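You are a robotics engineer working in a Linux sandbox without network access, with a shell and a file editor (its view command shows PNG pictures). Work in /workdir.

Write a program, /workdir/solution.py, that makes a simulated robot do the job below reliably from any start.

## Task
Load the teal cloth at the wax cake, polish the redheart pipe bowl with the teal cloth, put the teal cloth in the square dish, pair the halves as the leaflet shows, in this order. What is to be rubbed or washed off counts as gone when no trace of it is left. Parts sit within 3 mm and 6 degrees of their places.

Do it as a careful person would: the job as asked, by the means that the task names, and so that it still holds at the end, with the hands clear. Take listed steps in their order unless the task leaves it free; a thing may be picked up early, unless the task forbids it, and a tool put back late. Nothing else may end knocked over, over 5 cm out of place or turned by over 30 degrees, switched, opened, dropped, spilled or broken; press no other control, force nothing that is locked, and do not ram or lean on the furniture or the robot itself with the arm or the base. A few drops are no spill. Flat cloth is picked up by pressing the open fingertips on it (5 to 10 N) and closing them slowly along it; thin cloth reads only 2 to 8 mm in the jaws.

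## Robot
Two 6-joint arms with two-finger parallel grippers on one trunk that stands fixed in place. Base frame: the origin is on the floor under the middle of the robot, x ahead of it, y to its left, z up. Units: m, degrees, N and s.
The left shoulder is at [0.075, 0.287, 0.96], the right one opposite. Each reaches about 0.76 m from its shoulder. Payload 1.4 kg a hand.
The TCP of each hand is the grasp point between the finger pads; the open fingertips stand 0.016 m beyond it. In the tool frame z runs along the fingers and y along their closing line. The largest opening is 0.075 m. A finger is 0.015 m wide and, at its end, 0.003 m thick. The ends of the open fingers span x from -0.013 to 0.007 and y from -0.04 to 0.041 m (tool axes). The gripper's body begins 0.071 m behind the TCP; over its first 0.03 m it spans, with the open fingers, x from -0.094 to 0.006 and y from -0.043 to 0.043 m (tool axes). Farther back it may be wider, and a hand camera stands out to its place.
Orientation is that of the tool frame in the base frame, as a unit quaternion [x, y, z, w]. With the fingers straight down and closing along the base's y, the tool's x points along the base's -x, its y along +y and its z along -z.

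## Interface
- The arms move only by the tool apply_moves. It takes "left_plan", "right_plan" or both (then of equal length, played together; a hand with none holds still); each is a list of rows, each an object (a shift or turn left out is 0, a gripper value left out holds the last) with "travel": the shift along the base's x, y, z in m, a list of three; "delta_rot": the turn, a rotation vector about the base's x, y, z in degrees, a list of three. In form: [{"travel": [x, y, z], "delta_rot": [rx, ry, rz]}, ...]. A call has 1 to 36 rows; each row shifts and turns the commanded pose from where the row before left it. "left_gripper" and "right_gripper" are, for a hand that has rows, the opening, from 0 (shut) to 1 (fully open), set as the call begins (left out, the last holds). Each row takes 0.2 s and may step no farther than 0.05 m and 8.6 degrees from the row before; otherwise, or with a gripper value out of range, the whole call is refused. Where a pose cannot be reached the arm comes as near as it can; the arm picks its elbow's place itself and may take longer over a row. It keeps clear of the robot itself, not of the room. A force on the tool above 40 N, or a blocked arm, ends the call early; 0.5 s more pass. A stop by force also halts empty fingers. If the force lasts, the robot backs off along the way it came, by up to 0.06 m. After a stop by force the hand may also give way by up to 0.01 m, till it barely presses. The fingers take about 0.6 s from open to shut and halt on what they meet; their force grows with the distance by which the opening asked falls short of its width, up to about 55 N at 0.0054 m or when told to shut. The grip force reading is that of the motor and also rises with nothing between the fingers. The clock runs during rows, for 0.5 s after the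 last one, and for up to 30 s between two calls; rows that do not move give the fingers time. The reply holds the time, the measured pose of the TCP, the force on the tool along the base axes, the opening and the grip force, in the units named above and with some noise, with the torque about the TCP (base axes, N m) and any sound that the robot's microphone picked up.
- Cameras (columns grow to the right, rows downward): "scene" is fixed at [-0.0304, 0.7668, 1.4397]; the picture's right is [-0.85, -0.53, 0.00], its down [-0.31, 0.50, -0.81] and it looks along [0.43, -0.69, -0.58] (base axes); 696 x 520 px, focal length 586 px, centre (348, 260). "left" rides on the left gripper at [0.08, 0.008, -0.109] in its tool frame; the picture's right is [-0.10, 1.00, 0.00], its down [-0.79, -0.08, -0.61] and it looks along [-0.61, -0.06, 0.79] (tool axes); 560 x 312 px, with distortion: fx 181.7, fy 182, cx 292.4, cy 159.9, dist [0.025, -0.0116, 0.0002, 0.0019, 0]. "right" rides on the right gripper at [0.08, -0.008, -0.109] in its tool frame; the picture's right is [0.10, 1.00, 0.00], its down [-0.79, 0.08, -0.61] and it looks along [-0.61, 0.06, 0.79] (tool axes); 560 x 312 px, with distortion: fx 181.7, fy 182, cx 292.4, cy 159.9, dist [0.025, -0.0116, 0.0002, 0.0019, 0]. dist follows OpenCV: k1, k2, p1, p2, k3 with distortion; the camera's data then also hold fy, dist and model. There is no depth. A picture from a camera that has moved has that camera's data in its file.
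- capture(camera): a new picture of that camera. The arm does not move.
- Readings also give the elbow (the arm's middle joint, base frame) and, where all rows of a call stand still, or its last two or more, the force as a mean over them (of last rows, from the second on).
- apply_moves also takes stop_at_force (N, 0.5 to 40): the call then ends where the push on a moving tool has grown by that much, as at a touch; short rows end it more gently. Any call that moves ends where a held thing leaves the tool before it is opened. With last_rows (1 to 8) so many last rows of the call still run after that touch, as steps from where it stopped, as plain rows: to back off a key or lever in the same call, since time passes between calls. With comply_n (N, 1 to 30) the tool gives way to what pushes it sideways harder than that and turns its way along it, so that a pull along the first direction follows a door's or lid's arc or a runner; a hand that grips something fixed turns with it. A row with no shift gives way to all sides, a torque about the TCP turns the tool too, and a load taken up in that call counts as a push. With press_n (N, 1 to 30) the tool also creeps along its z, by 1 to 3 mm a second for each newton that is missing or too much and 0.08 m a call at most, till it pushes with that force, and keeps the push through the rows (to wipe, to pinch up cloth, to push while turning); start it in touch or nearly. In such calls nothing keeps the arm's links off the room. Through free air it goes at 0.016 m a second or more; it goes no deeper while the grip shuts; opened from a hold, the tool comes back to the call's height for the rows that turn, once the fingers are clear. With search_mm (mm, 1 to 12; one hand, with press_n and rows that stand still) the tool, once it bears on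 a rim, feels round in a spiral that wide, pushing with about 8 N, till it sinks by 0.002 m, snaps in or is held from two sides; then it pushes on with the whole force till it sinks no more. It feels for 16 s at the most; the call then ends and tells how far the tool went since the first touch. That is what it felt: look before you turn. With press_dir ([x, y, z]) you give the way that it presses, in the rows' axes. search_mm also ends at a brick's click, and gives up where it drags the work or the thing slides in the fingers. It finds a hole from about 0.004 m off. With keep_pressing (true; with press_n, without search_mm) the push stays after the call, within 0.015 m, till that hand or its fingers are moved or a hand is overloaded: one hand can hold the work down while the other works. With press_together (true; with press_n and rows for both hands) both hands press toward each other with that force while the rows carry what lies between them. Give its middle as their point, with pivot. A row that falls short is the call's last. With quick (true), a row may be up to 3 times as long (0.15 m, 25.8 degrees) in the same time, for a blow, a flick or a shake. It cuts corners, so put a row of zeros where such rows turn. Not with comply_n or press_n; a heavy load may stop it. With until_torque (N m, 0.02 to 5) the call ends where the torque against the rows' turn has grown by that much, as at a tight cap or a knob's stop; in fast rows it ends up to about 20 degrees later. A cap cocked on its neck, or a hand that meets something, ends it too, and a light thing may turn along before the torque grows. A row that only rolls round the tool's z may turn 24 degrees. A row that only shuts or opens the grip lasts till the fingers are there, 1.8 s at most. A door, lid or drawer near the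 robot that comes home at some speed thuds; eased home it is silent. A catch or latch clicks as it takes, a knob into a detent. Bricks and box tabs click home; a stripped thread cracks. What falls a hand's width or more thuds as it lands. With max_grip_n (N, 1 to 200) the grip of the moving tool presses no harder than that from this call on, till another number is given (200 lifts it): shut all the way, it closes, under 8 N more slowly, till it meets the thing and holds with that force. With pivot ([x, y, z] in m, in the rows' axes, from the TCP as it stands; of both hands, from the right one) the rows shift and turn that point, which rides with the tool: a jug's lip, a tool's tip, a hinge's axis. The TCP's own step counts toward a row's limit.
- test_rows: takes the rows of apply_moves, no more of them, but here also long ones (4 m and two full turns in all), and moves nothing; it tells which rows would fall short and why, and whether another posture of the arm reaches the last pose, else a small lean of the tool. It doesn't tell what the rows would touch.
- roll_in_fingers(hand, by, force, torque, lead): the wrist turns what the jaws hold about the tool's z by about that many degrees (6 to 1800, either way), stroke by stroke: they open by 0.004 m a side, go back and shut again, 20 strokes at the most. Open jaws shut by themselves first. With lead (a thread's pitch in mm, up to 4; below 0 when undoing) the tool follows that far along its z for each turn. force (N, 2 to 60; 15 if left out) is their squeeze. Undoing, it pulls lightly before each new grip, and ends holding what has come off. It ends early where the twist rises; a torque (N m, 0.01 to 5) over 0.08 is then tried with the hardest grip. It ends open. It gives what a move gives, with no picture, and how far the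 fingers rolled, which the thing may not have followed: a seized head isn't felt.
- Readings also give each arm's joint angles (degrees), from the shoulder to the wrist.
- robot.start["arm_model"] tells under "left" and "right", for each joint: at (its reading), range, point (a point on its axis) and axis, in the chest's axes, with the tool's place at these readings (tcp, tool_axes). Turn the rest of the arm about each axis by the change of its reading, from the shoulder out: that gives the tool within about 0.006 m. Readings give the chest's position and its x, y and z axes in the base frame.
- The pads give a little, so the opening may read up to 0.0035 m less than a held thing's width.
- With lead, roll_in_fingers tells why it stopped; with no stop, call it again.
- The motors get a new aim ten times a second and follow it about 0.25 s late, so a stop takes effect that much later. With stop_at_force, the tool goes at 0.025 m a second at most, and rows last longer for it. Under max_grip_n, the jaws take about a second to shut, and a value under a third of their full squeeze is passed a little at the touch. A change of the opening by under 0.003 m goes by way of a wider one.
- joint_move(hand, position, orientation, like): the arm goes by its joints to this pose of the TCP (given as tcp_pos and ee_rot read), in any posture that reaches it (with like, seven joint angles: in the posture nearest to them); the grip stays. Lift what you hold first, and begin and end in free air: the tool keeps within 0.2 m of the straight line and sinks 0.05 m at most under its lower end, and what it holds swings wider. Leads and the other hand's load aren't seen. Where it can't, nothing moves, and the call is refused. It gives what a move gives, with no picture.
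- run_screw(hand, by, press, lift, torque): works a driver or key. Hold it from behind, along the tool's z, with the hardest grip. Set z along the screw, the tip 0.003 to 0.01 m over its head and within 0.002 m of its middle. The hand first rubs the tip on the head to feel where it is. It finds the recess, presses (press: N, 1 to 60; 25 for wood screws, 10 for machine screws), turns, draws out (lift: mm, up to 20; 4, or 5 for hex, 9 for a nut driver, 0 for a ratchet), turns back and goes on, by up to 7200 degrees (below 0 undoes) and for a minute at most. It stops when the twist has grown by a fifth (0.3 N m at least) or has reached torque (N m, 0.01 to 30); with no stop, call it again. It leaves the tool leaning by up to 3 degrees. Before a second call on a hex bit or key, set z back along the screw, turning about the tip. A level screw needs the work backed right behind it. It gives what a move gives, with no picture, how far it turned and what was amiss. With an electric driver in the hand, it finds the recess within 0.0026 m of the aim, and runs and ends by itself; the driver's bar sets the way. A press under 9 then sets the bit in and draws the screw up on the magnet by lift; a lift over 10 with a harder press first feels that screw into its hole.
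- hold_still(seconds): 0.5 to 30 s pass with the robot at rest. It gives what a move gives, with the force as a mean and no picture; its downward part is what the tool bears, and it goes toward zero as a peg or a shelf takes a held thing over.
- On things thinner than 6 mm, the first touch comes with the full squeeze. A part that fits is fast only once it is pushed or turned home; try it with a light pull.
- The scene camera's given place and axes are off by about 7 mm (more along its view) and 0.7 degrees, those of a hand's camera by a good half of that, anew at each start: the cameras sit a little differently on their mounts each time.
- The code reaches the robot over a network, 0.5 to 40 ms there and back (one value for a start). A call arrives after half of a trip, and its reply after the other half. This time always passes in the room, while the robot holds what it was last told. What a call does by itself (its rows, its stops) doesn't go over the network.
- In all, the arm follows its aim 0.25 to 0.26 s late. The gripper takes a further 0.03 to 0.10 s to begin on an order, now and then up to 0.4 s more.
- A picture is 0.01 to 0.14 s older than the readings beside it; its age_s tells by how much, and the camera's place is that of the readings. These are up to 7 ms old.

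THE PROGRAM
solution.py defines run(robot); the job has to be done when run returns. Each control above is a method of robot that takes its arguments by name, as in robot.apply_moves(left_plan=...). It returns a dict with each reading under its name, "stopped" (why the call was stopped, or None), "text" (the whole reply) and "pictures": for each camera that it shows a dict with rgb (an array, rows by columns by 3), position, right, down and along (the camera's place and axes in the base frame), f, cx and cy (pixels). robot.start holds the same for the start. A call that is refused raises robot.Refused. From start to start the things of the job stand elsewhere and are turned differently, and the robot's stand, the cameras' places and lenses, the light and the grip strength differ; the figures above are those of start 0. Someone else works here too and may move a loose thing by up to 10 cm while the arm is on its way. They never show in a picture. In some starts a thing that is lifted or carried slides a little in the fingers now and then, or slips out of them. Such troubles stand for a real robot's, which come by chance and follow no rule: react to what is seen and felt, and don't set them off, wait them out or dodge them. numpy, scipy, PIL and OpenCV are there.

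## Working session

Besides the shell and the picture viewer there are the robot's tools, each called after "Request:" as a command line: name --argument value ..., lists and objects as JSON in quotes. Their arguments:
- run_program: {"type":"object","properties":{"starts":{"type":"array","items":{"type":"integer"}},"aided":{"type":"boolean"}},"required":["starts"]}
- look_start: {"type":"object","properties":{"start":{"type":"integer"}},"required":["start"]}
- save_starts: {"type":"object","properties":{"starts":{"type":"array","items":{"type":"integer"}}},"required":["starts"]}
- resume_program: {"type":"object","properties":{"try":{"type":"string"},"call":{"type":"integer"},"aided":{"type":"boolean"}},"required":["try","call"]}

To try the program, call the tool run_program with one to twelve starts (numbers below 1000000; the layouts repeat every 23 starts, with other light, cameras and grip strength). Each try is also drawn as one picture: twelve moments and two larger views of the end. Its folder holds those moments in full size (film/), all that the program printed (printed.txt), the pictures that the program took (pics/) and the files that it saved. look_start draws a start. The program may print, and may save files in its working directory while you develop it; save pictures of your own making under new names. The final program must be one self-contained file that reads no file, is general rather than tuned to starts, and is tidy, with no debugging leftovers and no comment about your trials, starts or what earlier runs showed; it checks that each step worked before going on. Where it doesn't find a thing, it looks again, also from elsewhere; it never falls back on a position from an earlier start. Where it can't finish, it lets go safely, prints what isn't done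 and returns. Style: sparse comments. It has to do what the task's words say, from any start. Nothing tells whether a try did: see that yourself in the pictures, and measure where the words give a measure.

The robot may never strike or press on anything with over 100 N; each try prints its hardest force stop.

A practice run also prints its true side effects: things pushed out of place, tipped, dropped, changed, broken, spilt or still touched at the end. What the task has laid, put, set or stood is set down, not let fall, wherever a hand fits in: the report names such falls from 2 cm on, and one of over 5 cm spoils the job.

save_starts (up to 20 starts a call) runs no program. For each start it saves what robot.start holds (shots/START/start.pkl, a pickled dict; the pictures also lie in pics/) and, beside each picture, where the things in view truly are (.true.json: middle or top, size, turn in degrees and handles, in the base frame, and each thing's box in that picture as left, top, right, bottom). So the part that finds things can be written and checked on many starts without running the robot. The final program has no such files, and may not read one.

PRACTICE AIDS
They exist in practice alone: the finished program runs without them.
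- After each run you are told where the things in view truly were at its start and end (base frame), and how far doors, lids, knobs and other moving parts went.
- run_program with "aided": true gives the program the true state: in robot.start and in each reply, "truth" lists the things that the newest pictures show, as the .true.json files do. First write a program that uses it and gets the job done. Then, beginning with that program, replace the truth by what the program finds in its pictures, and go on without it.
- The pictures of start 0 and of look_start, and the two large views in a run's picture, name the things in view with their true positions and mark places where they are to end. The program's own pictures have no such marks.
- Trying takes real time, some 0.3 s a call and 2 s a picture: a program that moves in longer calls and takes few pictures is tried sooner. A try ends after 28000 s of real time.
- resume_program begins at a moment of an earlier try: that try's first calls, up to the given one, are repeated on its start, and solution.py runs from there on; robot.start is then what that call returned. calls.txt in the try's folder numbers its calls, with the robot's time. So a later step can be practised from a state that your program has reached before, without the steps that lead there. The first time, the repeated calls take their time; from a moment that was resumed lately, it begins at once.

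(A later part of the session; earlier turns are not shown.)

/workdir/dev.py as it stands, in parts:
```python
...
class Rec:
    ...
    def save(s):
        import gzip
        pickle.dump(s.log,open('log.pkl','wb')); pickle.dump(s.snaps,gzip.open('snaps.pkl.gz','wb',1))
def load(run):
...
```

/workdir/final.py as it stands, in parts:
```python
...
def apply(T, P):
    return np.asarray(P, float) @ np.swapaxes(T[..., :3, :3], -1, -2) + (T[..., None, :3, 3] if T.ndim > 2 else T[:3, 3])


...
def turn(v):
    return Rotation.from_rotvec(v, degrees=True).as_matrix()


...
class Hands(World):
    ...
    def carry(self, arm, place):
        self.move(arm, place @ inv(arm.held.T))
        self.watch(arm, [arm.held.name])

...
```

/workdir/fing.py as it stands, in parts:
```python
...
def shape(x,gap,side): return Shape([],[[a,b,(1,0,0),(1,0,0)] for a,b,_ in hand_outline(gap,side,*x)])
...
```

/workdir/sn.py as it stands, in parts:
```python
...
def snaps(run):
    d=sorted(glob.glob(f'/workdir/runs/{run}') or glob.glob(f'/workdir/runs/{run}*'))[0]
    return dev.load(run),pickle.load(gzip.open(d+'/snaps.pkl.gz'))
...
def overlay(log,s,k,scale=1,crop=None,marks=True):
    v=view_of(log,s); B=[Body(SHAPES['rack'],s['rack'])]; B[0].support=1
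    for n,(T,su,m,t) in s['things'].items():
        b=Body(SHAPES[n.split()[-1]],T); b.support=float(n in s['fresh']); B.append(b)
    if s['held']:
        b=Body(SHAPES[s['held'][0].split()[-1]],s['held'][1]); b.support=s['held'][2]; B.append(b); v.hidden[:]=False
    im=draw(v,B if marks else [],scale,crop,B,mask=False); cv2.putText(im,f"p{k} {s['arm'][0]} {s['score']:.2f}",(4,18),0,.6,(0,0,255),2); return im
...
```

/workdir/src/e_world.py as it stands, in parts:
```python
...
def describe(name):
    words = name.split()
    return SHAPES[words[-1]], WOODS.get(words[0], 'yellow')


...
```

```bash
cd /workdir && python - <<'E'
import sys; sys.path[:0]=['/workdir','/workdir/src']
import dev, numpy as np
log=dev.load('033_start38')
for i in range(588,602):
    n,kw,r=log[i]
    if n=='capture': continue
    rows=kw.get('right_plan',[])
    print(i,n,len(rows),np.round(np.sum([x.get('travel',[0,0,0]) for x in rows],0),3) if rows else kw, r.get('refused') or (r['right_joint angles'],r['right_tcp_pos']))
    if 'text' in r and ('short' in r['text'] or 'reach' in r['text']): print('    ',r['text'][:420].replace('\n',' | '))
E
grep -h "SLID" runs/0[123]*/trace.txt | wc -l;  grep "SLID" runs/0[23]*/trace.txt | cut -c1-150 | head -40
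```

```text
588 apply_moves 8 [-0.001 -0.001 -0.026] ([33.4, 76.3, 0.0, 41.6, 12.2, 116.2, 21.4], [0.6527, 0.0199, 0.7811])
589 apply_moves 2 [0.005 0.003 0.026] ([33.4, 76.2, 0.0, 41.6, 12.2, 116.2, 21.4], [0.653, 0.0197, 0.7823])
591 apply_moves 9 [-0.007 -0.002  0.068] ([33.7, 69.5, 0.0, 44.1, 15.3, 117.4, 20.5], [0.6503, 0.0188, 0.8334])
592 apply_moves 30 [-0.322 -0.017 -0.062] ([67.6, 18.4, 0.0, 137.1, -23.4, 150.3, 39.1], [0.322, -0.0077, 0.8657])
     t: 950.6 | left_tcp_pos: [0.2509, 0.3662, 0.9302] | left_ee_rot: [-0.027, 0.995, -0.01, 0.094] | left_contact_force: [1.1, 0.9, -0.1] | left_wrist_torque: [0.07, -0.03, 0.05] | left_finger_gap: 0.0384 | left_finger_force: 0.1 | left_joint angles: [-19.3, -14.8, 0.0, 127.8, 56.9, 85.6, -15.9] | left_elbow: [0.015, 0.2842, 1.215] | right_tcp_pos: [0.322, -0.0077, 0.8657] | right_ee_rot: [0.002, 0.817, 0.007, 0.577] | right_contact_force: [-
593 joint_move 0 {'hand': 'right', 'position': [0.32278794081248086, -0.00863845815209208, 0.865558783090586], 'orientation': [0.0025860951461613604, 0.8167955636878783, 0.0057384017365142825, 0.576892875668617]} ([67.4, 18.4, 0.0, 137.1, -23.4, 150.2, 39.0], [0.3229, -0.0083, 0.8656])
594 apply_moves 14 [ 0.008  0.008 -0.079] ([66.6, 34.3, 0.0, 137.7, -39.6, 147.8, 36.6], [0.3248, -0.0063, 0.7927])
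596 apply_moves 8 [-0.023 -0.044 -0.079] ([66.9, 34.3, 0.0, 137.8, -39.8, 147.6, 36.1], [0.3235, -0.0047, 0.7928])
     t: 956.9 | left_tcp_pos: [0.2508, 0.3661, 0.9302] | left_ee_rot: [-0.027, 0.995, -0.01, 0.094] | left_contact_force: [0.9, -0.2, -0.2] | left_wrist_torque: [0.09, -0.06, 0.03] | left_finger_gap: 0.0384 | left_finger_force: 0.1 | left_joint angles: [-19.3, -14.8, 0.0, 127.8, 57.0, 85.6, -15.9] | left_elbow: [0.015, 0.2842, 1.215] | right_tcp_pos: [0.3235, -0.0047, 0.7928] | right_ee_rot: [-0.025, 0.824, 0.003, 0.565] | right_contact_force:
597 joint_move 0 {'hand': 'right', 'position': [0.32371960121019444, -0.005532691679591295, 0.793016942677205], 'orientation': [-0.02352724511513316, 0.824222795105838, 0.0024388191170179848, 0.5657714246288218]} ([66.9, 34.3, 0.0, 137.7, -39.8, 147.6, 36.1], [0.3239, -0.0045, 0.7933])
598 apply_moves 10 [0.004 0.009 0.086] ([66.7, 18.7, 0.0, 135.7, -22.3, 147.4, 35.9], [0.3256, -0.0024, 0.8648])
599 apply_moves 27 [-0.018 -0.044 -0.136] ([72.3, 41.4, 0.0, 144.6, -86.4, 161.6, -6.9], [0.316, -0.0234, 0.8449])
     t: 964.4 | left_tcp_pos: [0.2507, 0.3661, 0.9303] | left_ee_rot: [-0.027, 0.995, -0.01, 0.095] | left_contact_force: [1.5, 1.2, -0.5] | left_wrist_torque: [0.07, -0.02, 0.03] | left_finger_gap: 0.0384 | left_finger_force: 0.0 | left_joint angles: [-19.3, -14.8, 0.0, 127.8, 57.0, 85.6, -15.9] | left_elbow: [0.015, 0.2842, 1.215] | right_tcp_pos: [0.316, -0.0234, 0.8449] | right_ee_rot: [-0.104, 0.718, -0.093, 0.682] | right_contact_force: 
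600 joint_move 0 {'hand': 'right', 'position': [0.31674783146883734, -0.024135663936165615, 0.8449225363852099], 'orientation': [-0.1025569460563156, 0.718319224369034, -0.09301287243556913, 0.6817977488073393]} ([72.1, 41.4, 0.0, 144.5, -86.5, 161.5, -7.0], [0.3166, -0.0234, 0.8453])
601 apply_moves 7 [-0.001 -0.003  0.057] ([72.0, 26.2, 0.0, 146.1, -72.4, 161.4, -7.1], [0.3169, -0.0245, 0.8981])
25
runs/024_start40/trace.txt:483 p180 t822 SLID [6.5 0.1 0.8 0.1 9.4 0.1] 0.13 0.86
runs/024_start40/trace.txt:522 p196 t890 SLID [-2.3 -0.2 2.0 -0.1 -8.2 -0.2] 0.14 0.44
runs/024_start41/trace.txt:314 p95 t619 SLID [1.4 0.1 2.9 0.2 -1.0 -0.0] 0.38 0.90
runs/024_start41/trace.txt:471 p154 t854 SLID [15.0 0.1 6.5 0.1 13.8 0.1] 0.13 0.86
runs/024_start41/trace.txt:529 p175 t921 SLID [2.3 -0.2 -3.1 -0.1 2.9 -0.4] 0.53 0.93
runs/024_start41/trace.txt:695 p241 t1201 SLID [4.7 0.3 2.8 0.3 0.7 0.3] 0.29 0.96
runs/029_start34/trace.txt:541 p187 t917 SLID [1.2 0.1 3.4 0.1 -2.0 0.1] 0.18 0.82
runs/031_start14/trace.txt:48 p18 t98 SLID [3.5 -0.1 -1.2 0.0 6.0 -0.1] 0.48 0.93
runs/031_start14/trace.txt:100 p36 t204 SLID [1.0 0.5 3.5 -0.6 -0.7 -0.5] 0.13 0.93
runs/033_start25/trace.txt:510 p175 t836 SLID [-0.5 0.0 -0.8 0.1 1.9 -0.1] 0.58 0.94
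runs/033_start38/trace.txt:277 p92 t505 SLID [2.0 -0.1 3.4 -0.2 -0.9 0.1] 0.33 0.62
runs/033_start38/trace.txt:522 p184 t857 SLID [1.4 -0.1 -11.3 0.1 19.6 -0.0] 0.18 0.68
runs/033_start38/trace.txt:595 p210 t955 SLID [-6.6 0.2 -2.0 0.1 21.9 0.1] 0.04 0.32
runs/033_start43/trace.txt:416 p146 t709 SLID [-1.4 0.2 5.9 0.0 -12.8 0.3] 0.37 0.68
runs/033_start43/trace.txt:436 p154 t730 SLID [-2.6 0.1 2.5 -0.1 -10.7 0.2] 0.17 0.42
runs/033_start43/trace.txt:439 p155 t737 SLID [6.9 -0.1 -8.3 -0.1 21.2 0.1] 0.12 0.29
```

```bash
cd /workdir && for r in runs/02[69]* runs/032* runs/033*; do [ -f $r/trace.txt ] && awk -v r=${r#runs/} '/ down \[/{ if (NF>=12) {d=$0; sub(/.* down /,"",d); sub(/\] [^ ]* \[.*/,"]",d); h=$0; sub(/\] \[.*/,"",h); dd=$0; sub(/.* down /,"",dd); n=split(dd,a,"]"); if (n==3) {printf "\n%s down %s] h%s |", r, a[1], substr(a[2],1,6)}}} / pushed /{p=$0; sub(/.* pushed \[/,"",p); split(p,b," "); printf " (%s %s %s)", b[1],b[2],b[3]}' $r/trace.txt; done | cut -c1-170
```

```text
026_start45 down [-6.6 3.1 1.3 0.0 -0.2 0.3] h 1.23  | (1.0 0.5 0.5)
026_start45 down [-5.4 4.0 0.1 -0.6 -0.3 -0.1] h -0.15 | (3.5 0.0 0.2)
026_start45 down [-4.8 -6.0 -0.1 -0.2 -1.0 -0.0] h -0.56 | (2.3 -1.7 0.9)
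026_start45 down [-7.7 -5.0 -0.2 0.5 -1.3 0.3] h -0.82 | (2.4 1.2 0.9)
026_start45 down [-6.9 -4.1 0.2 0.4 0.1 -0.0] h 0.12  | (1.1 -0.5 0.2)
026_start45 down [-7.1 4.5 0.5 -0.2 -0.1 -0.1] h 0.38  | (-0.2 1.1 0.4)
026_start45 down [-6.7 -3.9 0.6 0.5 0.3 -0.0] h 0.34  | (2.0 0.2 0.6)
026_start45 down [-7.0 2.8 -0.2 0.6 0.4 -0.2] h -0.48 | (0.0 0.2 -0.2)
026_start8 down [-5.3 2.8 0.5 -0.2 -0.6 -0.0] h 0.17  | (0.2 0.9 0.5)
026_start8 down [-7.4 4.3 0.0 0.2 0.2 -0.1] h -0.12 | (1.9 0.0 -0.1)
026_start8 down [-5.8 -6.3 0.5 0.3 0.0 -0.1] h 0.41  | (0.5 -2.1 0.6)
026_start8 down [-7.7 -4.9 1.0 0.5 0.2 0.1] h 0.78  | (0.5 0.5 0.6)
026_start8 down [-5.1 -3.7 0.3 0.3 0.2 0.1] h 0.21  | (1.7 -0.1 0.5)
026_start8 down [-6.2 -2.8 -0.1 0.9 0.8 0.4] h -0.58 | (2.9 0.3 -0.2)
026_start8 down [-7.6 3.9 -0.0 -0.5 -0.5 -0.6] h -0.36 | (-0.1 -1.2 0.5)
026_start8 down [-5.1 -2.1 3.0 0.6 -0.4 -0.1] h 2.69  | (2.3 0.2 0.1)
026_start8 down [-8.1 5.3 1.9 -0.1 0.3 -0.1] h 1.80  | (-0.3 1.8 0.3)
026_start8 down [-6.0 3.3 2.0 -0.5 0.0 -0.4] h 1.85  | (-0.2 0.8 0.2)
029_start34 down [-8.0 4.0 1.1 0.1 0.5 -0.2] h 0.87  | (1.0 0.4 0.3)
029_start34 down [-4.7 -3.1 0.2 1.0 -0.8 0.1] h -0.32 | (2.9 0.8 1.4)
029_start34 down [-6.4 4.1 1.1 -1.2 -2.8 -0.4] h -0.36 | (-1.5 0.7 1.4)
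029_start34 down [-7.3 -3.3 -0.1 0.0 0.3 -0.1] h -0.24 | (2.0 0.1 -0.1)
029_start34 down [-8.2 3.4 0.4 0.3 0.5 0.2] h 0.08  | (3.5 -0.3 0.2) (3.5 -0.5 0.3)
029_start58 down [-6.7 1.6 0.5 0.2 -0.1 0.3] h 0.48  | (0.5 1.4 0.5)
029_start58 down [-4.7 0.1 0.6 0.1 -0.5 0.1] h 0.36  | (0.0 -0.1 0.5)
029_start58 down [-9.3 3.0 0.1 0.5 -0.1 0.1] h -0.02 | (0.5 0.4 0.2)
029_start58 down [-4.4 2.7 0.6 0.4 -0.2 -0.1] h 0.39  | (-2.2 1.6 0.8)
029_start58 down [-4.4 2.7 1.7 0.2 -0.0 -0.1] h 1.67  | (-2.2 1.7 0.6)
029_start58 down [-6.6 1.6 0.3 0.4 0.3 0.0] h 0.04  | (-2.2 -0.4 0.6)
029_start58 down [-5.0 1.2 0.9 -0.3 -0.3 -0.3] h 0.70  | (-2.1 -0.2 0.4)
032_start13 down [-6.8 -6.1 0.5 0.2 0.3 -0.0] h 0.30  | (1.7 -1.0 0.5)
032_start20 down [-8.1 -4.8 0.8 -0.0 0.4 0.1] h 0.60  | (0.6 -0.3 0.8)
033_start25 down [-5.2 1.8 0.2 -0.2 0.1 -0.0] h 0.12  | (-1.3 0.4 0.5)
033_start25 down [-5.6 -4.8 1.6 0.4 -5.3 0.3] h -0.59 | (-1.2 -1.6 1.9)
033_start25 down [-5.5 -3.4 1.4 0.9 -5.0 0.2] h -0.84 | (-1.1 -0.3 2.0)
033_start25 down [-7.5 -3.6 2.8 0.2 -4.0 0.1] h 1.14  | (-6.5 -2.6 1.2)
033_start25 down [-7.5 -3.2 1.7 0.1 -4.1 0.2] h -0.00 | (-6.5 -2.4 1.3)
033_start25 down [-7.5 -1.3 2.3 0.3 -1.8 0.2] h 1.55  | (-6.9 -0.8 2.2)
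033_start25 down [-7.3 -0.8 2.4 -0.0 -2.4 0.2] h 1.46  | (-6.9 -0.3 2.3)
033_start25 down [-8.0 -2.8 1.8 0.4 0.0 0.2] h 1.70  | (1.5 0.4 0.3)
033_start25 down [-6.5 4.2 0.3 0.1 0.1 0.1] h 0.28  | (-0.8 1.7 0.5)
033_start25 down [-5.5 2.2 0.2 -0.2 -0.1 -0.2] h 0.13  | (-0.9 0.1 0.4)
033_start25 down [-6.7 -3.0 2.9 0.5 -0.1 0.3] h 2.72  | (0.1 0.1 0.6)
033_start38 down [-8.2 3.8 0.6 -0.0 0.8 -0.1] h 0.28  | (1.2 1.0 0.3)
033_start38 down [-2.9 -3.8 1.3 0.4 -5.9 0.2] h -1.22 | (1.0 -0.3 2.0)
033_start38 down [-8.2 -4.4 -0.1 -0.2 0.6 -0.2] h -0.33 | (3.8 0.1 -0.3) (3.7 0.2 0.0)
033_start38 down [-6.7 -3.9 -0.3 0.5 0.3 0.2] h -0.49 | (3.6 1.2 -0.2) (3.5 1.3 -0.1)
033_start38 down [-1.9 -2.4 8.9 0.4 -2.0 -0.2] h 7.96  | (6.0 3.1 11.0) (15.7 9.5 11.0) (25.3 16.0 11.6)
033_start38 down [-6.4 -3.7 4.1 -0.3 -1.0 -0.4] h 3.58  | (7.3 6.7 8.9) (14.2 12.2 10.8) (21.4 16.0 4.7)
033_start38 down [-3.1 -3.7 7.9 1.0 -1.6 0.2] h 7.03  | (6.0 2.2 6.3) (12.2 6.3 5.0) (16.8 9.7 5.6)
033_start38 down [-5.2 -4.3 -1.1 0.7 -0.2 0.3] h -1.33 | (4.3 2.3 1.5) (9.0 5.7 2.6) (13.1 8.6 2.5)
033_start43 down [-8.8 4.4 3.5 0.0 0.4 0.2] h 3.33  | (1.1 0.7 0.4)
033_start43 down [-7.8 -5.6 -2.0 -0.1 -9.2 0.1] h -5.69 | (6.4 0.4 -2.4) (9.8 1.7 -1.6) (10.2 1.9 -2.8)
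033_start43 down [-3.1 -2.6 2.1 0.1 -7.1 0.4] h -0.76 | (2.4 1.3 3.0)
033_start43 down [-5.9 -2.5 -0.7 0.2 -0.1 -0.1] h -0.80 | (4.6 -0.1 -0.8) (4.5 -0.0 -0.6)
033_start43 down [-4.2 -2.4 0.2 0.5 -0.1 0.1] h 0.11  | (3.7 0.6 0.2) (3.6 0.8 0.5)
033_start43 down [-5.6 -4.5 0.4 0.7 -0.9 0.3] h -0.14 | (1.0 -1.0 0.9)
033_start44 down [-6.0 2.2 0.9 -0.3 0.1 0.1] h 0.79  | (-0.7 0.9 1.4)
033_start44 down [-6.0 -3.7 3.3 1.1 -5.3 0.2] h 0.96  | (-1.0 -0.6 3.4)
033_start44 down [-6.3 3.1 -0.0 -0.0 0.3 0.1] h -0.16 | (2.1 0.2 0.3)
033_start44 down [-7.7 3.9 0.6 0.3 0.3 0.7] h 0.37  | (0.8 -0.2 0.7)
033_start44 down [-5.9 -3.7 0.4 -0.1 -0.2 0.0] h 0.23  | (1.5 -0.2 0.4)
```

```bash
cd /workdir && awk '$1>=395 && $1<=470' runs/033_start43/trace.txt | cut -c1-170; python sn.py 033_start43 "[144,145,146,147,148,150,154,155,156,157,160,161]" 4 3 "(230,90,365,200)"; python - <<'E'
import sys; sys.path[:0]=['/workdir','/workdir/src']
import dev, numpy as np
log=dev.load('033_start38')
for i in (592,596,599):
    print(log[i][2]['text'].split('chest axes')[-1][60:])
E
```

```text
396 p140 t677 down [-8.8 4.4 3.5 0.0 0.4 0.2] 3.33 [0.3 -0.8 2.8]
397 p140 t680 force [-18.4 8.7 1.5]
399 p141 t681 pushed [1.1 0.7 0.4 -0.2 0.0 0.2] 0.35 [5.8 -4.1 1.1]
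402 p142 t684 examine boxwood stem [-0.5 0.4 0.4 -0.1 0.1 -0.3] 0.80 0.80 
402 p142 t684 DONE boxwood stem 
402 p142 t684 LEG holly stem right True 11.78 tilt 52.00 gap 52.00 [642.0 -36.7] 0.21
407 p144 t695 reach 0.03 True 0.70 [0.3 0.7 0.9 -0.1 0.0 0.5]
409 p145 t697 reach 0.00 True 0.74 [3.8 1.6 2.7 -0.1 -0.6 -0.3]
412 p145 t702 shut 25.00
413 p146 t702 in hand [-3.2 0.0 2.0 2.0 -0.8 -0.6]
416 p146 t709 SLID [-1.4 0.2 5.9 0.0 -12.8 0.3] 0.37 0.68
418 p148 t711 over [-1.1 -1.7 0.4 0.0 -10.2 -0.1] 0.56
420 p149 t712 over [-2.1 0.0 -0.2 0.4 -9.7 0.1] 0.56
422 p150 t714 over [-2.0 -1.2 0.0 0.1 -9.7 0.1] 0.56
424 p151 t716 down [-7.8 -5.6 -2.0 -0.1 -9.2 0.1] -5.69 [-14.7 -7.1 0.7]
425 p151 t718 force [-9.4 -5.4 3.6]
427 p152 t719 pushed [6.4 0.4 -2.4 1.3 -12.2 0.3] -7.60 [4.4 2.8 -0.7]
428 p152 t721 force [3.4 1.6 5.4]
430 p153 t722 pushed [9.8 1.7 -1.6 1.6 -13.1 0.3] -7.24 [-12.1 -6.0 -1.3]
431 p153 t724 force [-15.1 -7.5 3.0]
433 p154 t726 pushed [10.2 1.9 -2.8 1.6 -13.1 0.4] -8.41 [-4.8 -2.0 0.2]
436 p154 t730 SLID [-2.6 0.1 2.5 -0.1 -10.7 0.2] 0.17 0.42
436 p155 t730 TROUBLE the right arm cannot reach that far
439 p155 t737 SLID [6.9 -0.1 -8.3 -0.1 21.2 0.1] 0.12 0.29
441 p157 t740 down [-2.9 1.4 5.1 0.7 0.6 0.1] 4.72
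443 p158 t742 down [-3.9 1.2 -1.9 0.8 0.8 0.1] -2.36
446 p159 t746 LEG purpleheart stem right True 19.52 tilt 52.00 gap 52.00 [641.7 25.2] 0.21
451 p161 t755 reach 0.03 True 0.79 [-1.0 0.2 -0.8 0.1 -0.0 -1.4]
453 p162 t757 reach 0.00 True 0.69 [0.4 1.7 -0.2 -0.2 0.0 0.6]
454 p162 t760 shut 25.00
455 p163 t760 in hand [0.2 0.5 0.4 -0.7 0.3 -0.8]
460 p165 t769 over [-1.9 -4.2 -2.6 -0.3 -5.0 0.2] 0.70
463 p166 t772 over [3.3 0.8 -0.2 0.9 -6.6 0.5] 0.70
465 p167 t774 over [2.0 1.9 0.7 0.0 -7.1 0.5] 0.70
467 p168 t776 down [-3.1 -2.6 2.1 0.1 -7.1 0.4] -0.76 [-4.2 -3.1 3.8]
468 p168 t778 force [-4.8 -2.6 5.8]
470 p169 t779 pushed [2.4 1.3 3.0 0.6 -7.9 0.5] -0.32 [11.8 9.1 1.5]
```

View /workdir/v/a.jpg

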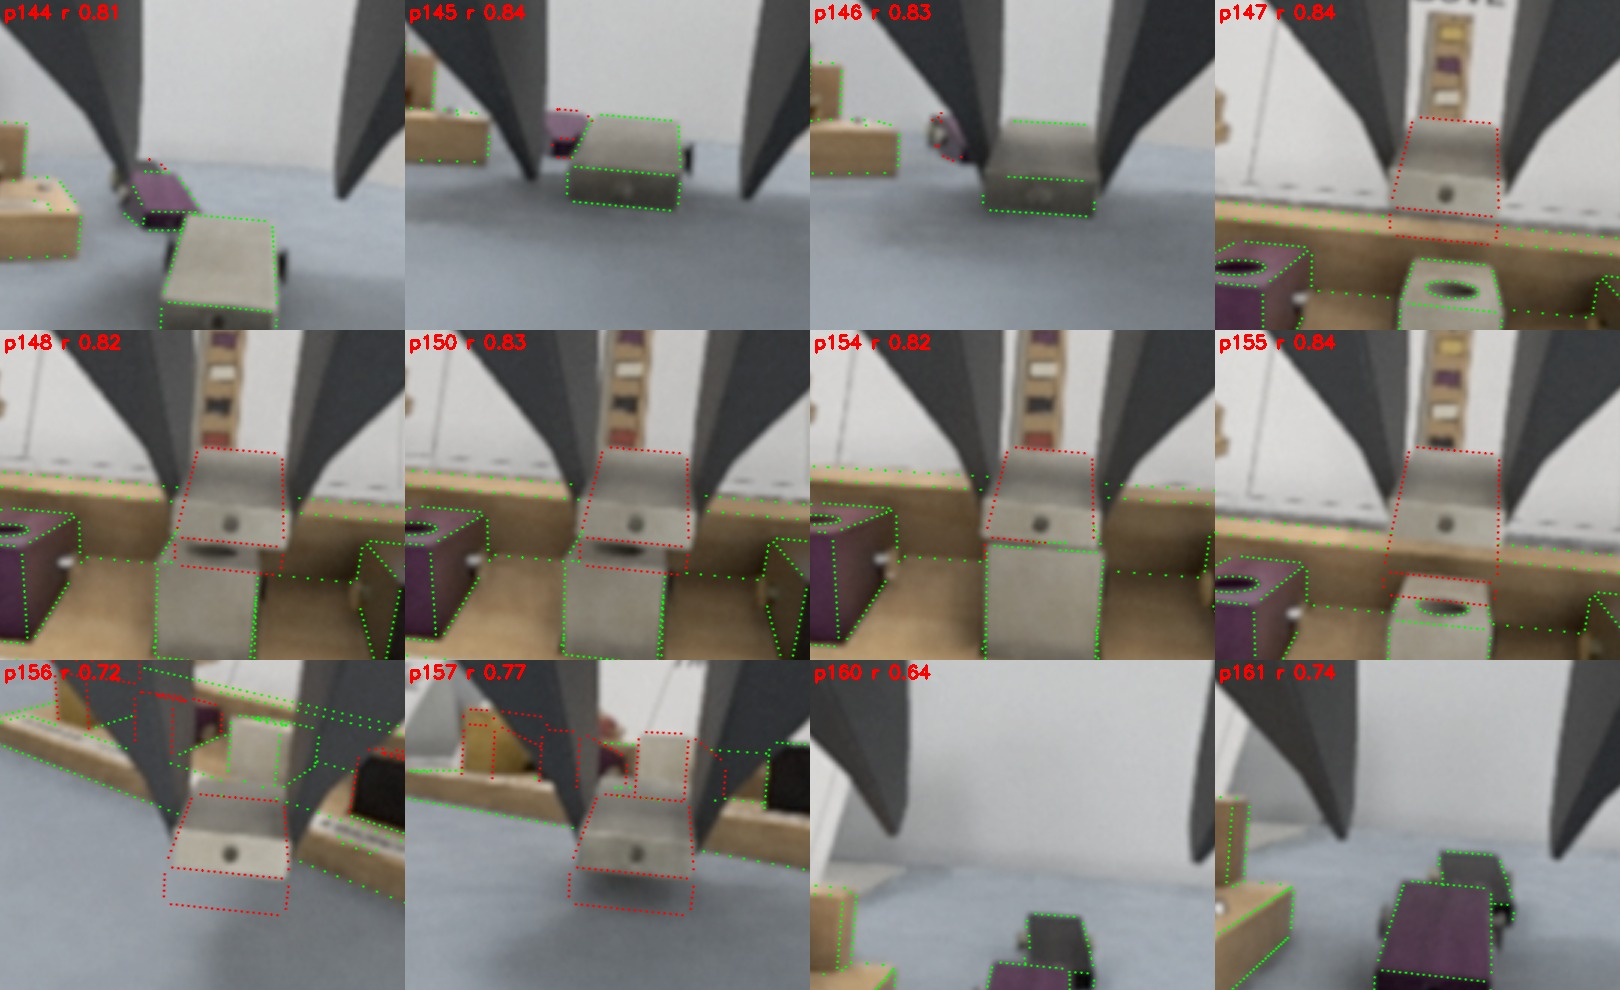

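```bash
cd /workdir && cat > sl3.py <<'E'
from sn import *
ev=[('024_start40',180),('024_start40',196),('024_start41',95),('024_start41',154),('024_start41',175),('024_start41',241),('029_start34',187),('031_start14',18),('031_start14',36),('033_start25',175),('033_start38',92)]
ims=[]
for run,p in ev:
    log,S=snaps(run)
    for k in (p,p+1):
        ims.append(overlay(log,S[k-1],k,2,(230,80,363,215)))
save(ims,6)
E
python sl3.py; sed -n 1,231p src/c_view.py
```

```text
from b_shapes import *


class View:
    """One picture with its camera model. T is the camera's pose in the base frame."""

    def __init__(self, picture):
        self.rgb = np.ascontiguousarray(picture['rgb'], np.float32)
        u, _, vt = np.linalg.svd(np.column_stack([picture['right'], picture['down'], picture['along']]))
        self.T = pose(u @ vt, picture['position'])
        self.f = np.array([picture['f'], picture.get('fy', picture['f'])])
        self.c = np.array([picture['cx'], picture['cy']]) - 0.5
        self.dist = np.asarray(picture.get('dist', np.zeros(5)), float)
        self.size = np.array(self.rgb.shape[1::-1])
        self.hidden = np.zeros(self.rgb.shape[:2], bool)

    def pixels(self, P):
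        """Pixels of points given in the camera's frame."""
        k1, k2, p1, p2, _ = self.dist
        depth = np.maximum(P[..., 2], 1e-3)
        x, y = np.clip(P[..., 0] / depth, -2.2, 2.2), np.clip(P[..., 1] / depth, -2.2, 2.2)
        r2 = np.minimum(x * x + y * y, 3.6)
        k = 1 + k1 * r2 + k2 * r2 * r2
        return np.stack([x * k + 2 * p1 * x * y + p2 * (r2 + 2 * x * x),
                         y * k + p1 * (r2 + 2 * y * y) + 2 * p2 * x * y], -1) * self.f + self.c

    def project(self, P):
        return self.pixels(apply(inv(self.T), P))

    def rays(self, uv):
        uv = np.asarray(uv, float)
        P = np.concatenate([(uv - self.c) / self.f, np.ones(uv.shape[:-1] + (1,))], -1)
        for _ in range(5):
            P[..., :2] += (uv - self.pixels(P)) / self.f
        return P

    def on_level(self, uv, z):
        d = self.rays(uv) @ self.T[:3, :3].T
        return self.T[:3, 3] + d * (z - self.T[2, 3]) / np.minimum(d[..., 2:], -1e-3)

    def shows(self, uv, border=3, unhidden=True):
        inside = ((uv > border) & (uv < self.size - 1 - border)).all(-1)
        u, v = np.moveaxis(np.clip(np.rint(uv), 0, self.size - 1).astype(int), -1, 0)
        return inside & ~(self.hidden[v, u] & unhidden)

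    def sample(self, image, uv):
        flat = uv.reshape(len(uv), -1, 2).astype(np.float32)
        out = cv2.remap(image, flat, None, cv2.INTER_CUBIC, borderMode=cv2.BORDER_REPLICATE)
        return out.reshape(uv.shape[:-1] + image.shape[2:])

    def depth(self, P):
        return (P - self.T[:3, 3]) @ self.T[:3, 2]

    def cover(self, pieces, grow=0):
        """The pixels that convex pieces, given by their corners, cover."""
        mask = np.zeros(self.hidden.shape, np.uint8)
        for P in pieces:
            if self.depth(P).max() > 0.02:
                hull = cv2.convexHull(np.rint(self.project(P) * 16).astype(np.int32))
                cv2.fillConvexPoly(mask, hull, 1, cv2.LINE_8, 4)
        return cv2.dilate(mask, cv2.getStructuringElement(cv2.MORPH_ELLIPSE, (2 * grow + 1,) * 2)) > 0

    def read_colours(self):
        """How much each pixel looks like each material, judged against the table's own colour."""
        log = np.log(cv2.GaussianBlur(self.rgb, (0, 0), 0.6) + 6)
        tint = np.dstack([log[..., 0] - log[..., 1], log[..., 2] - log[..., 1], log.mean(2)])
        uv = np.stack(np.meshgrid(np.arange(2, self.size[0], 5), np.arange(2, self.size[1], 5)), -1).reshape(-1, 2)
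        x, y, _ = self.on_level(uv, TABLE).T
        samples = tint[uv[:, 1], uv[:, 0]]
        plain = self.shows(uv) & (norm(samples[:, :2]) < 0.3) & (samples[:, 2] > 4.1)
        near = plain & (x > 0.22) & (x < 0.7) & (y > -0.35) & (y < 0.5)
        samples = samples[near if near.sum() > 200 else plain if plain.any() else slice(None)]
        blueness = samples[:, 1] - samples[:, 0]
        self.tint = tint - np.median(samples[blueness >= np.median(blueness)], 0).astype(np.float32)
        a, b, light = np.moveaxis(self.tint, -1, 0)
        hue, vivid = np.degrees(np.arctan2(b, a)), np.hypot(a, b)

        def hued(middle, width, least):
            return ramp(np.abs(wrap(hue - middle)), width + 8, width) * ramp(vivid, 0.55 * least, least)

        self.maps = {
            'table': ramp(vivid, 0.13, 0.07) * ramp(light, -1.1, -0.8),
            'wood': hued(-64, 14, 0.4),
            'yellow': hued(-72, 7, 0.4),
            'pale': ramp(vivid, 0.36, 0.26) * ramp(0.55 * a - 0.83 * b, 0.05, 0.11) * ramp(light, -0.85, -0.6),
            'dark': ramp(light, -0.75, -1.15) * ramp(vivid, 0.45, 0.3),
            'purple': hued(34, 22, 0.33),
            'red': hued(-18, 16, 0.36),
            'teal': hued(180, 30, 0.4)}


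class Body:
    """A shape at a pose, with the covariance of that pose and how well the last fit bore it out."""

    def __init__(self, shape, T, cov=None, material=None):
        self.shape, self.T, self.material = shape, T, material
        self.cov = spread(0.01, 0.01) if cov is None else cov
        self.seen, self.support, self.merit, self.trust = 0, 0., 0., 0.

    def moved(self, T=None, cov=None):
        return Body(self.shape, self.T if T is None else T, self.cov if cov is None else cov, self.material)

    @property
    def middle(self):
        return apply(self.T, self.shape.middle)

    def pieces(self):
        return [apply(self.T, s.points) for s in self.shape.solids + self.shape.lumps]


def edge_points(view, body, blockers=()):
    """Visible points along a body's edges, with their pixels, their normals and the edge of each."""
    shape, T = body.shape, inv(view.T) @ body.T
    eye = inv(T)[:3, 3]
    A, B, n1, n2 = np.moveaxis(shape.edges, 1, 0)
    front1, front2 = ((eye - A) * n1).sum(1) > 0, ((eye - A) * n2).sum(1) > 0
    length = norm(view.pixels(apply(T, A)) - view.pixels(apply(T, B)))
    trim = np.where(shape.is_mark & (length < 9), 0, 1.5)
    count = np.where(front1 | front2, np.clip(np.rint((length - 2 * trim) / 2), 1, 60), 0).astype(int)
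    edge = np.repeat(np.arange(len(A)), count)
    s = (np.arange(len(edge)) - np.repeat(np.cumsum(count) - count, count) + 0.5) / count[edge]
    s = 0.5 + (s - 0.5) * np.maximum(1 - 2 * trim / np.maximum(length, 1e-3), 0)[edge]
    X = A[edge] + s[:, None] * (B - A)[edge]
    P = apply(T, X)
    uv = view.pixels(P)
    along = view.pixels(apply(T, X + 1e-3 * (B - A)[edge])) - uv
    along /= norm(along)[:, None] + 1e-12
    keep = view.shows(uv) & (P[:, 2] > 0.02)
    for solid in shape.lumps:
        keep &= ~solid.hides(eye, X)
    for solid in shape.solids if len(shape.solids) > 1 else ():
        keep &= ~solid.hides(eye, X, -2e-4)
    for other in blockers:
        if other is not body:
            back = inv(other.T) @ body.T
            for solid in other.shape.solids + other.shape.lumps:
                keep &= ~solid.hides(apply(back, eye), apply(back, X), -2e-4)
    rim = (front1 != front2)[edge]
    X, uv, along, edge, rim = X[keep], uv[keep], along[keep], edge[keep], rim[keep]
    i, j = cKDTree(uv).query_pairs(2.4, output_type='ndarray').T
    clash = (edge[i] != edge[j]) & (np.abs((along[i] * along[j]).sum(1)) > 0.93)
    keep = ~np.isin(np.arange(len(uv)), np.r_[i[clash], j[clash]]) | rim | (trim == 0)[edge]
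    return X[keep], uv[keep], np.column_stack([-along[:, 1], along[:, 0]])[keep], edge[keep]


def find_steps(view, uv, normal, edge, reach):
    """Offset along each normal to the colour step nearby, and that step's strength."""
    t = np.arange(-np.ceil(reach) - 3, np.ceil(reach) + 3.01, 0.5)
    along = np.column_stack([normal[:, 1], -normal[:, 0]])
    grid = uv[:, None, None] + t[:, None, None] * normal[:, None, None] + np.array([-0.6, 0.6])[:, None] * along[:, None, None]
    profile = view.sample(view.rgb, grid).mean(2)
    index = np.arange(len(uv))
    for step in (-1, 1):
        mate = np.clip(index + step, 0, len(uv) - 1)
        profile = 0.7 * profile + 0.3 * profile[np.where(edge[mate] == edge, mate, index)]
    g = norm(ndimage.gaussian_filter1d(profile, 1.3, axis=1, order=1, mode='nearest')) * 2
    contrast = g * 10 / np.sqrt(profile.mean(2).clip(0) + 15)
    peak = np.zeros(g.shape, bool)
    peak[:, 1:-1] = (g[:, 1:-1] >= g[:, :-2]) & (g[:, 1:-1] > g[:, 2:])
    score = np.where(peak & (np.abs(t) <= reach), contrast / (contrast + 12) * np.exp(-0.5 * (t / reach) ** 2), 0)
    k = np.clip(score.argmax(1), 1, len(t) - 2)
    a, b, c = g[index, k - 1], g[index, k], g[index, k + 1]
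    offset = t[k] + 0.25 * np.clip((c - a) / np.maximum(2 * b - a - c, 1e-6), -1, 1)
    return offset, np.where(score.max(1) > 0, contrast[index, k], 0)


def match(view, body, blockers, reach):
    X, uv, normal, edge = edge_points(view, body, blockers)
    if len(X) < 3:
        return X[:0], uv[:0], normal[:0], edge[:0], np.zeros(0)
    offset, strength = find_steps(view, uv, normal, edge, reach)
    return X, uv + offset[:, None] * normal, normal, edge, strength ** 2 / (strength ** 2 + 36)


def pulls(view, body, X, target, normal):
    """Pixel misses along the normals, and how they change as the points move."""
    P = apply(body.T, X)
    uv = view.project(P + 1e-5 * np.eye(4, 3, -1)[:, None])
    return P, ((target - uv[0]) * normal).sum(1), ((uv[1:] - uv[0]) * normal).sum(2).T * 1e5


def lever(P, g, T):
    return np.hstack([g, np.radians(np.cross(P - T[:3, 3], g))])


def fit(view, bodies, sway=None, blockers=(), reaches=(4, 2.5, 2), expected=()):
    """Moves the bodies, and the camera within its covariance sway, until their edges lie on the picture's."""
    camera = Body(None, view.T, sway)
    movers = [camera] + list(bodies)
    first = list(expected) + [m.T for m in movers[len(expected):]]
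    prior = block_diag(*[inv(m.cov) for m in movers])
    for reach in reaches:
        found = [match(view, b, blockers, reach) for b in bodies]
        for scale in (reach * 0.7, reach * 0.5, reach * 0.4):
            H = prior.copy()
            drive = prior @ np.concatenate([between(m.T, T) for m, T in zip(movers, first)])
            for k, (body, (X, target, normal, edge, trust)) in enumerate(zip(bodies, found), 1):
                body.seen, body.support = len(X), 0.
                if len(X):
                    P, miss, g = pulls(view, body, X, target, normal)
                    w = trust / (1 + (miss / scale) ** 2) ** 2
                    body.support = (trust / (1 + (miss / 0.9) ** 4)).mean()
                    w /= 0.4 ** 2 + np.bincount(edge, w)[edge] * 0.15 ** 2
                    J = np.hstack([-lever(P, g, view.T), lever(P, g, body.T)])
                    at = np.r_[0:6, 6 * k:6 * k + 6]
                    H[np.ix_(at, at)] += J.T @ (J * w[:, None])
                    drive[at] += J.T @ (w * miss)
            cov = inv(H)
            for m, d in zip(movers, (cov @ drive).reshape(-1, 6)):
                m.T = nudged(m.T, d)
            view.T = camera.T
    for k, m in enumerate(movers):
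        m.cov = cov[6 * k:6 * k + 6, 6 * k:6 * k + 6]
    return camera.cov


def home_in(view, probes, cov, seed=0):
    """Moves the camera, within its covariance, until points with weights lie on the images given with them."""
    rng = np.random.default_rng(seed)
    images = [np.where(view.hidden, 0.4, image).astype(np.float32) for image, _, _ in probes]
    P, weight = np.vstack([p[1] for p in probes]), np.concatenate([p[2] for p in probes])
    layer = np.concatenate([np.full(len(p[1]), k) for k, p in enumerate(probes)])
    mean, scatter, stiffness = np.zeros(6), cov, inv(cov)
    for step, blur in enumerate((4, 3, 2.5, 2, 1.5, 1.5, 1, 1, 1, 1)):
        stack = np.pad([cv2.GaussianBlur(i, (0, 0), blur) for i in images], ((0, 0), (1, 1), (1, 1)), constant_values=0.4)
        d = rng.multivariate_normal(mean, scatter, 1500 if step < 2 else 400)
        uv = np.clip(np.rint(view.pixels(apply(inv(nudged(view.T, d)), P))) + 1, 0, view.size + 1).astype(int)
        score = stack[layer, uv[..., 1], uv[..., 0]] @ weight / np.abs(weight).sum() - 0.0015 * (d @ stiffness * d).sum(1)
        best = d[np.argsort(-score)[:35]]
        mean, scatter = best.mean(0), 1.3 * np.cov(best.T) + 0.15 * scatter
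    view.T = nudged(view.T, mean)
```

View /workdir/v/a.jpg

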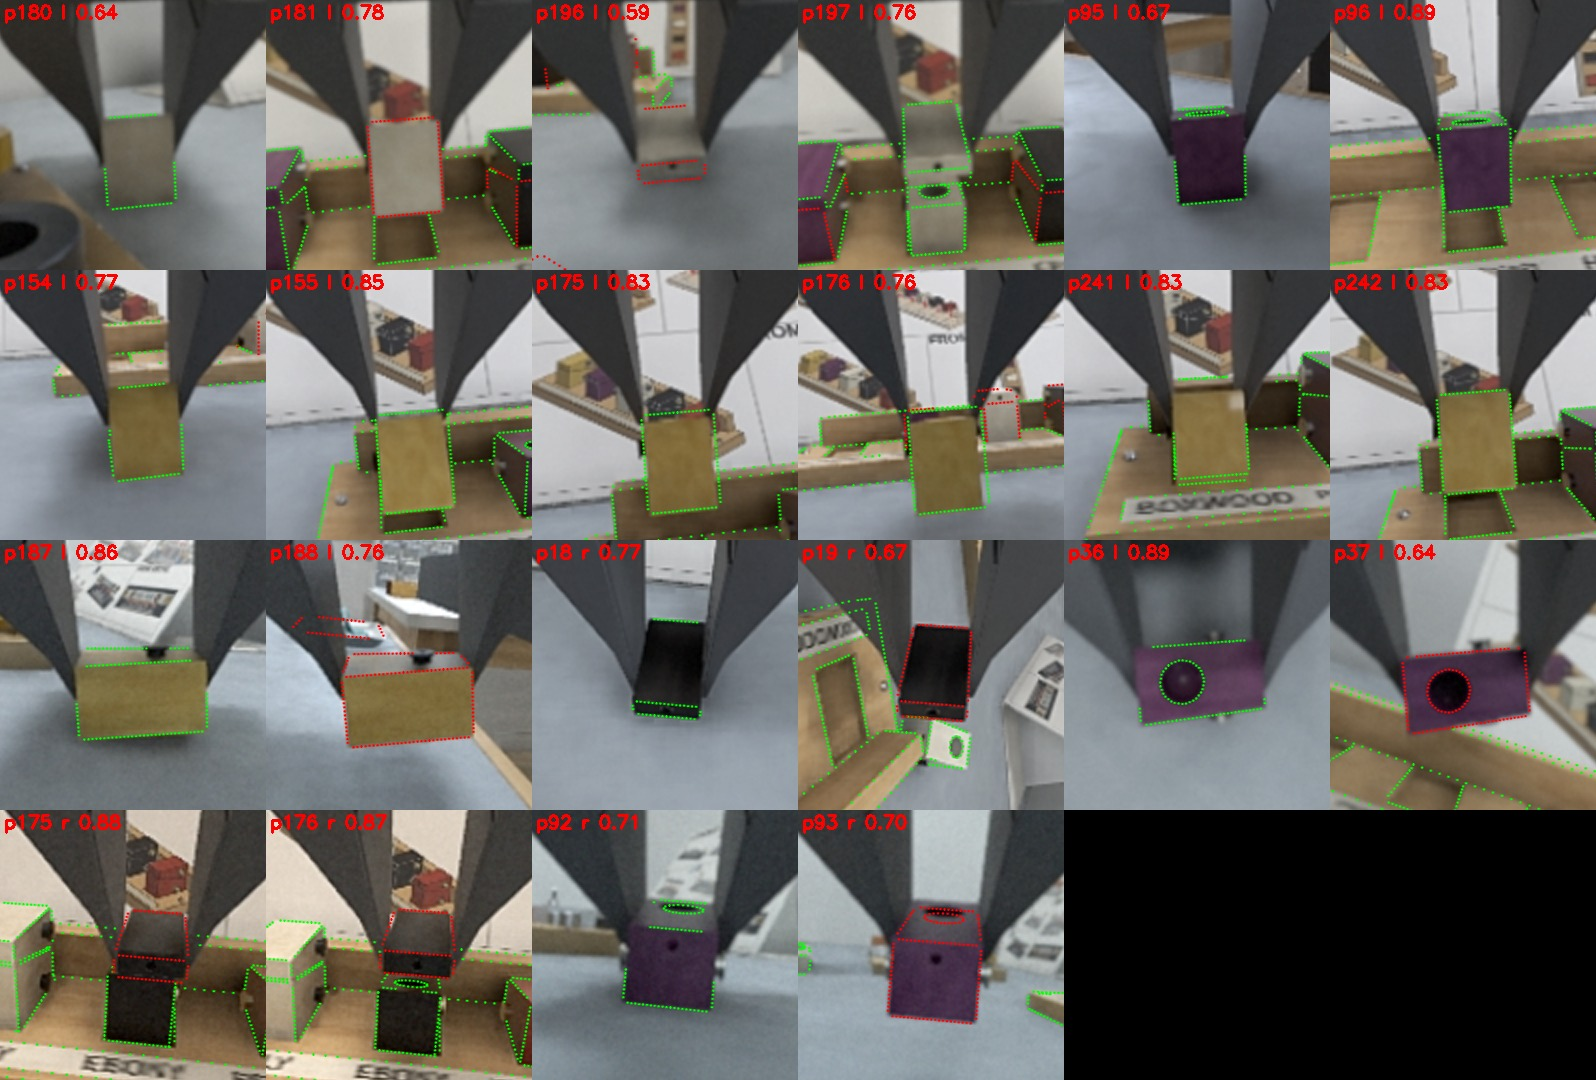

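```bash
cd /workdir; cat src/hooks.py; cat slips.py | head -40; ls runs/*/snaps.pkl.gz | sed 's/runs.//; s/.snaps.*//' | tr '\n' ' '
```

```text
"""dev-only tracing; the build strips every line that ends in '# dev'"""
import numpy as np, pickle, os
S={'rec':None,'f':None,'n':0}
def fmt(a):
    if isinstance(a,np.ndarray):
        a=a.astype(float)
        if a.shape==(6,): a=a*[1e3,1e3,1e3,1,1,1]
        return '['+' '.join(f'{x:.1f}' for x in a.ravel())+']'
    return f'{a:.2f}' if isinstance(a,(float,np.floating)) else str(a)
def trace(*a):
    r=S['rec']
    if r is None: return
    if S['f'] is None: S['f']=open('trace.txt','w')
    S['f'].write(f"{len(r.log)-1} p{S['n']} t{r.t:.0f} "+' '.join(fmt(x) for x in a)+'\n'); S['f'].flush()
def snap(w,v,arm):
    r=S['rec']
    if r is None: return
    S['n']+=1
    r.snaps.append(dict(call=len(r.log)-1,T=v.T,arm=arm.name,score=v.score,fresh=set(v.fresh),hidden=np.packbits(v.hidden),rack=w.rack.T,tool=arm.T,mount=arm.mount,
        things={n:(b.T,b.support,b.merit,b.trust) for n,b in w.things.items()},held=arm.held and hasattr(arm.held,'rest') and (arm.held.name,arm.T@arm.held.T,arm.held.merit)))
def true(name):
    r=S['rec']; t=r and r.truth.get({'wax':'wax cake','dish':'square dish'}.get(name,name.replace(' ',' pipe ')))
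    if not t: return ''
    c=np.array(r.first['teal cloth']['centre'])+(.130,.108,0)
    return f"TRUE {np.round((np.array(t['centre'])-c)*1e3-(0,0,-2),1).tolist()} {t.get('yaw')} {t.get('tilt','')}"
def which(robot):
    """dev: the layout number, from the true place of the wax"""
    import truth
    w=[t for t in robot.start['truth'] if t['name']=='wax cake' or 'bowl' in t['name'] and 'centre' in t]
    return min(range(23),key=lambda s:sum(np.abs(np.array(truth.load(s)[0].get(t['name'],t)['centre'])-t['centre']).sum() for t in w))
"""slips.py RUN...: true centre of the held part in the tool frame, per hold"""
from sn import *
for run in sys.argv[1:]:
    log,S=snaps(run); c=np.array([t for t in log[0][2]['truth'] if t['name']=='teal cloth'][0]['centre']); row=[]; last=None
    def flush():
        if row: print(run[4:],last[:3]+last.split()[1][0],' '.join(row))
    for k,s in enumerate(S,1):
        n=s['held'] and s['held'][0]
        if n!=last: flush(); row=[]; first=None
        last=n
        if not n: continue
        t=[t for t in log[s['call']][2]['truth'] if t['name']==tname(n)]
        if not t or 'centre' not in t[0]: continue
        p=apply(s['rack'],np.array(t[0]['centre'])-c-(.130,.108,-.002+.002)+(0,0,.0)); p=apply(inv(s['tool']),p)*1e3
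        if first is None: first=p; row.append(f'p{k}')
        d=p-first; row.append(f'{d[0]:.0f},{d[2]:.0f}')
    flush()
011_start0 012_start0 013_start0 014_start0 015_start0 016_start0 016_start3 017_start0 017_start1 017_start13 017_start4 017_start7 017_start9 018_start11 018_start12 018_start19 018_start7 019_start12 019_start3 020_start12 020_start3 021_start0 021_start3 022_start12 023_start0 023_start3 024_start35 024_start40 024_start41 024_start45 025_start0 025_start14 026_start45 026_start8 027_start45 029_start34 029_start58 030_start0 031_start0 031_start14 032_start13 032_start20 033_start25 033_start38 033_start39 033_start42 033_start43 033_start44 
```

```bash
cd /workdir && cat > sl4.py <<'E'
"""builds the data set of carry pictures"""
from sn import *
from e_world import *
D=[]
for run in '017_start0 017_start1 017_start13 017_start4 017_start7 017_start9 018_start11 018_start12 018_start19 018_start7 024_start35 024_start40 024_start41 024_start45 025_start0 025_start14 026_start45 026_start8 029_start34 029_start58 031_start0 031_start14 032_start13 032_start20 033_start25 033_start38 033_start39 033_start42 033_start43 033_start44'.split():
    log,S=snaps(run)
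    for k in range(1,len(S)):
        s,p=S[k],S[k-1]
        if 'tool' in s and s['held'] and not p['held'] and s['held'][0] in p['things'] and p['arm']==s['arm']:
            name=s['held'][0]; shape,mat=describe(name)
            T=inv(p['tool'])@p['things'][name][0]
            ax=T[1,:3]; j=np.abs(ax).argmax(); e=np.eye(3)[j]*np.sign(ax[j])
            T[:3,:3]=turn(np.degrees(np.cross(T[:3,:3]@e,(0,1,0))))@T[:3,:3]; T[1,3]-=apply(T,shape.middle)[1]
            for n in (0,1):
                if k+n<len(S) and S[k+n]['held']:
                    s=S[k+n]; r=log[s['call']][2]
                    D.append(dict(run=run,p=k+n+1,n=n,name=name,T=T,tool=s['tool'],mount=s['mount'],rack=s['rack'],arm=s['arm'],gap=r[s['arm']+'_finger_gap'],pic=dev.pic(r['pictures'][s['arm']]),used=inv(s['tool'])@s['held'][1]))
pickle.dump(D,open('v/carry.pkl','wb')); print(len(D), sum(d['n']==0 for d in D), sum('holly stem'==d['name'] for d in D))
E
time python sl4.py
```

```text
Traceback (most recent call last):
  File "/workdir/sl4.py", line 17, in <module>
    D.append(dict(run=run,p=k+n+1,n=n,name=name,T=T,tool=s['tool'],mount=s['mount'],rack=s['rack'],arm=s['arm'],gap=r[s['arm']+'_finger_gap'],pic=dev.pic(r['pictures'][s['arm']]),used=inv(s['tool'])@s['held'][1]))
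                                                                                                                    ~^^^^^^^^^^^^^^^^^^^^^^^^
KeyError: 'right_finger_gap'

real	0m0.295s
user	0m0.455s
sys	0m0.028s
```

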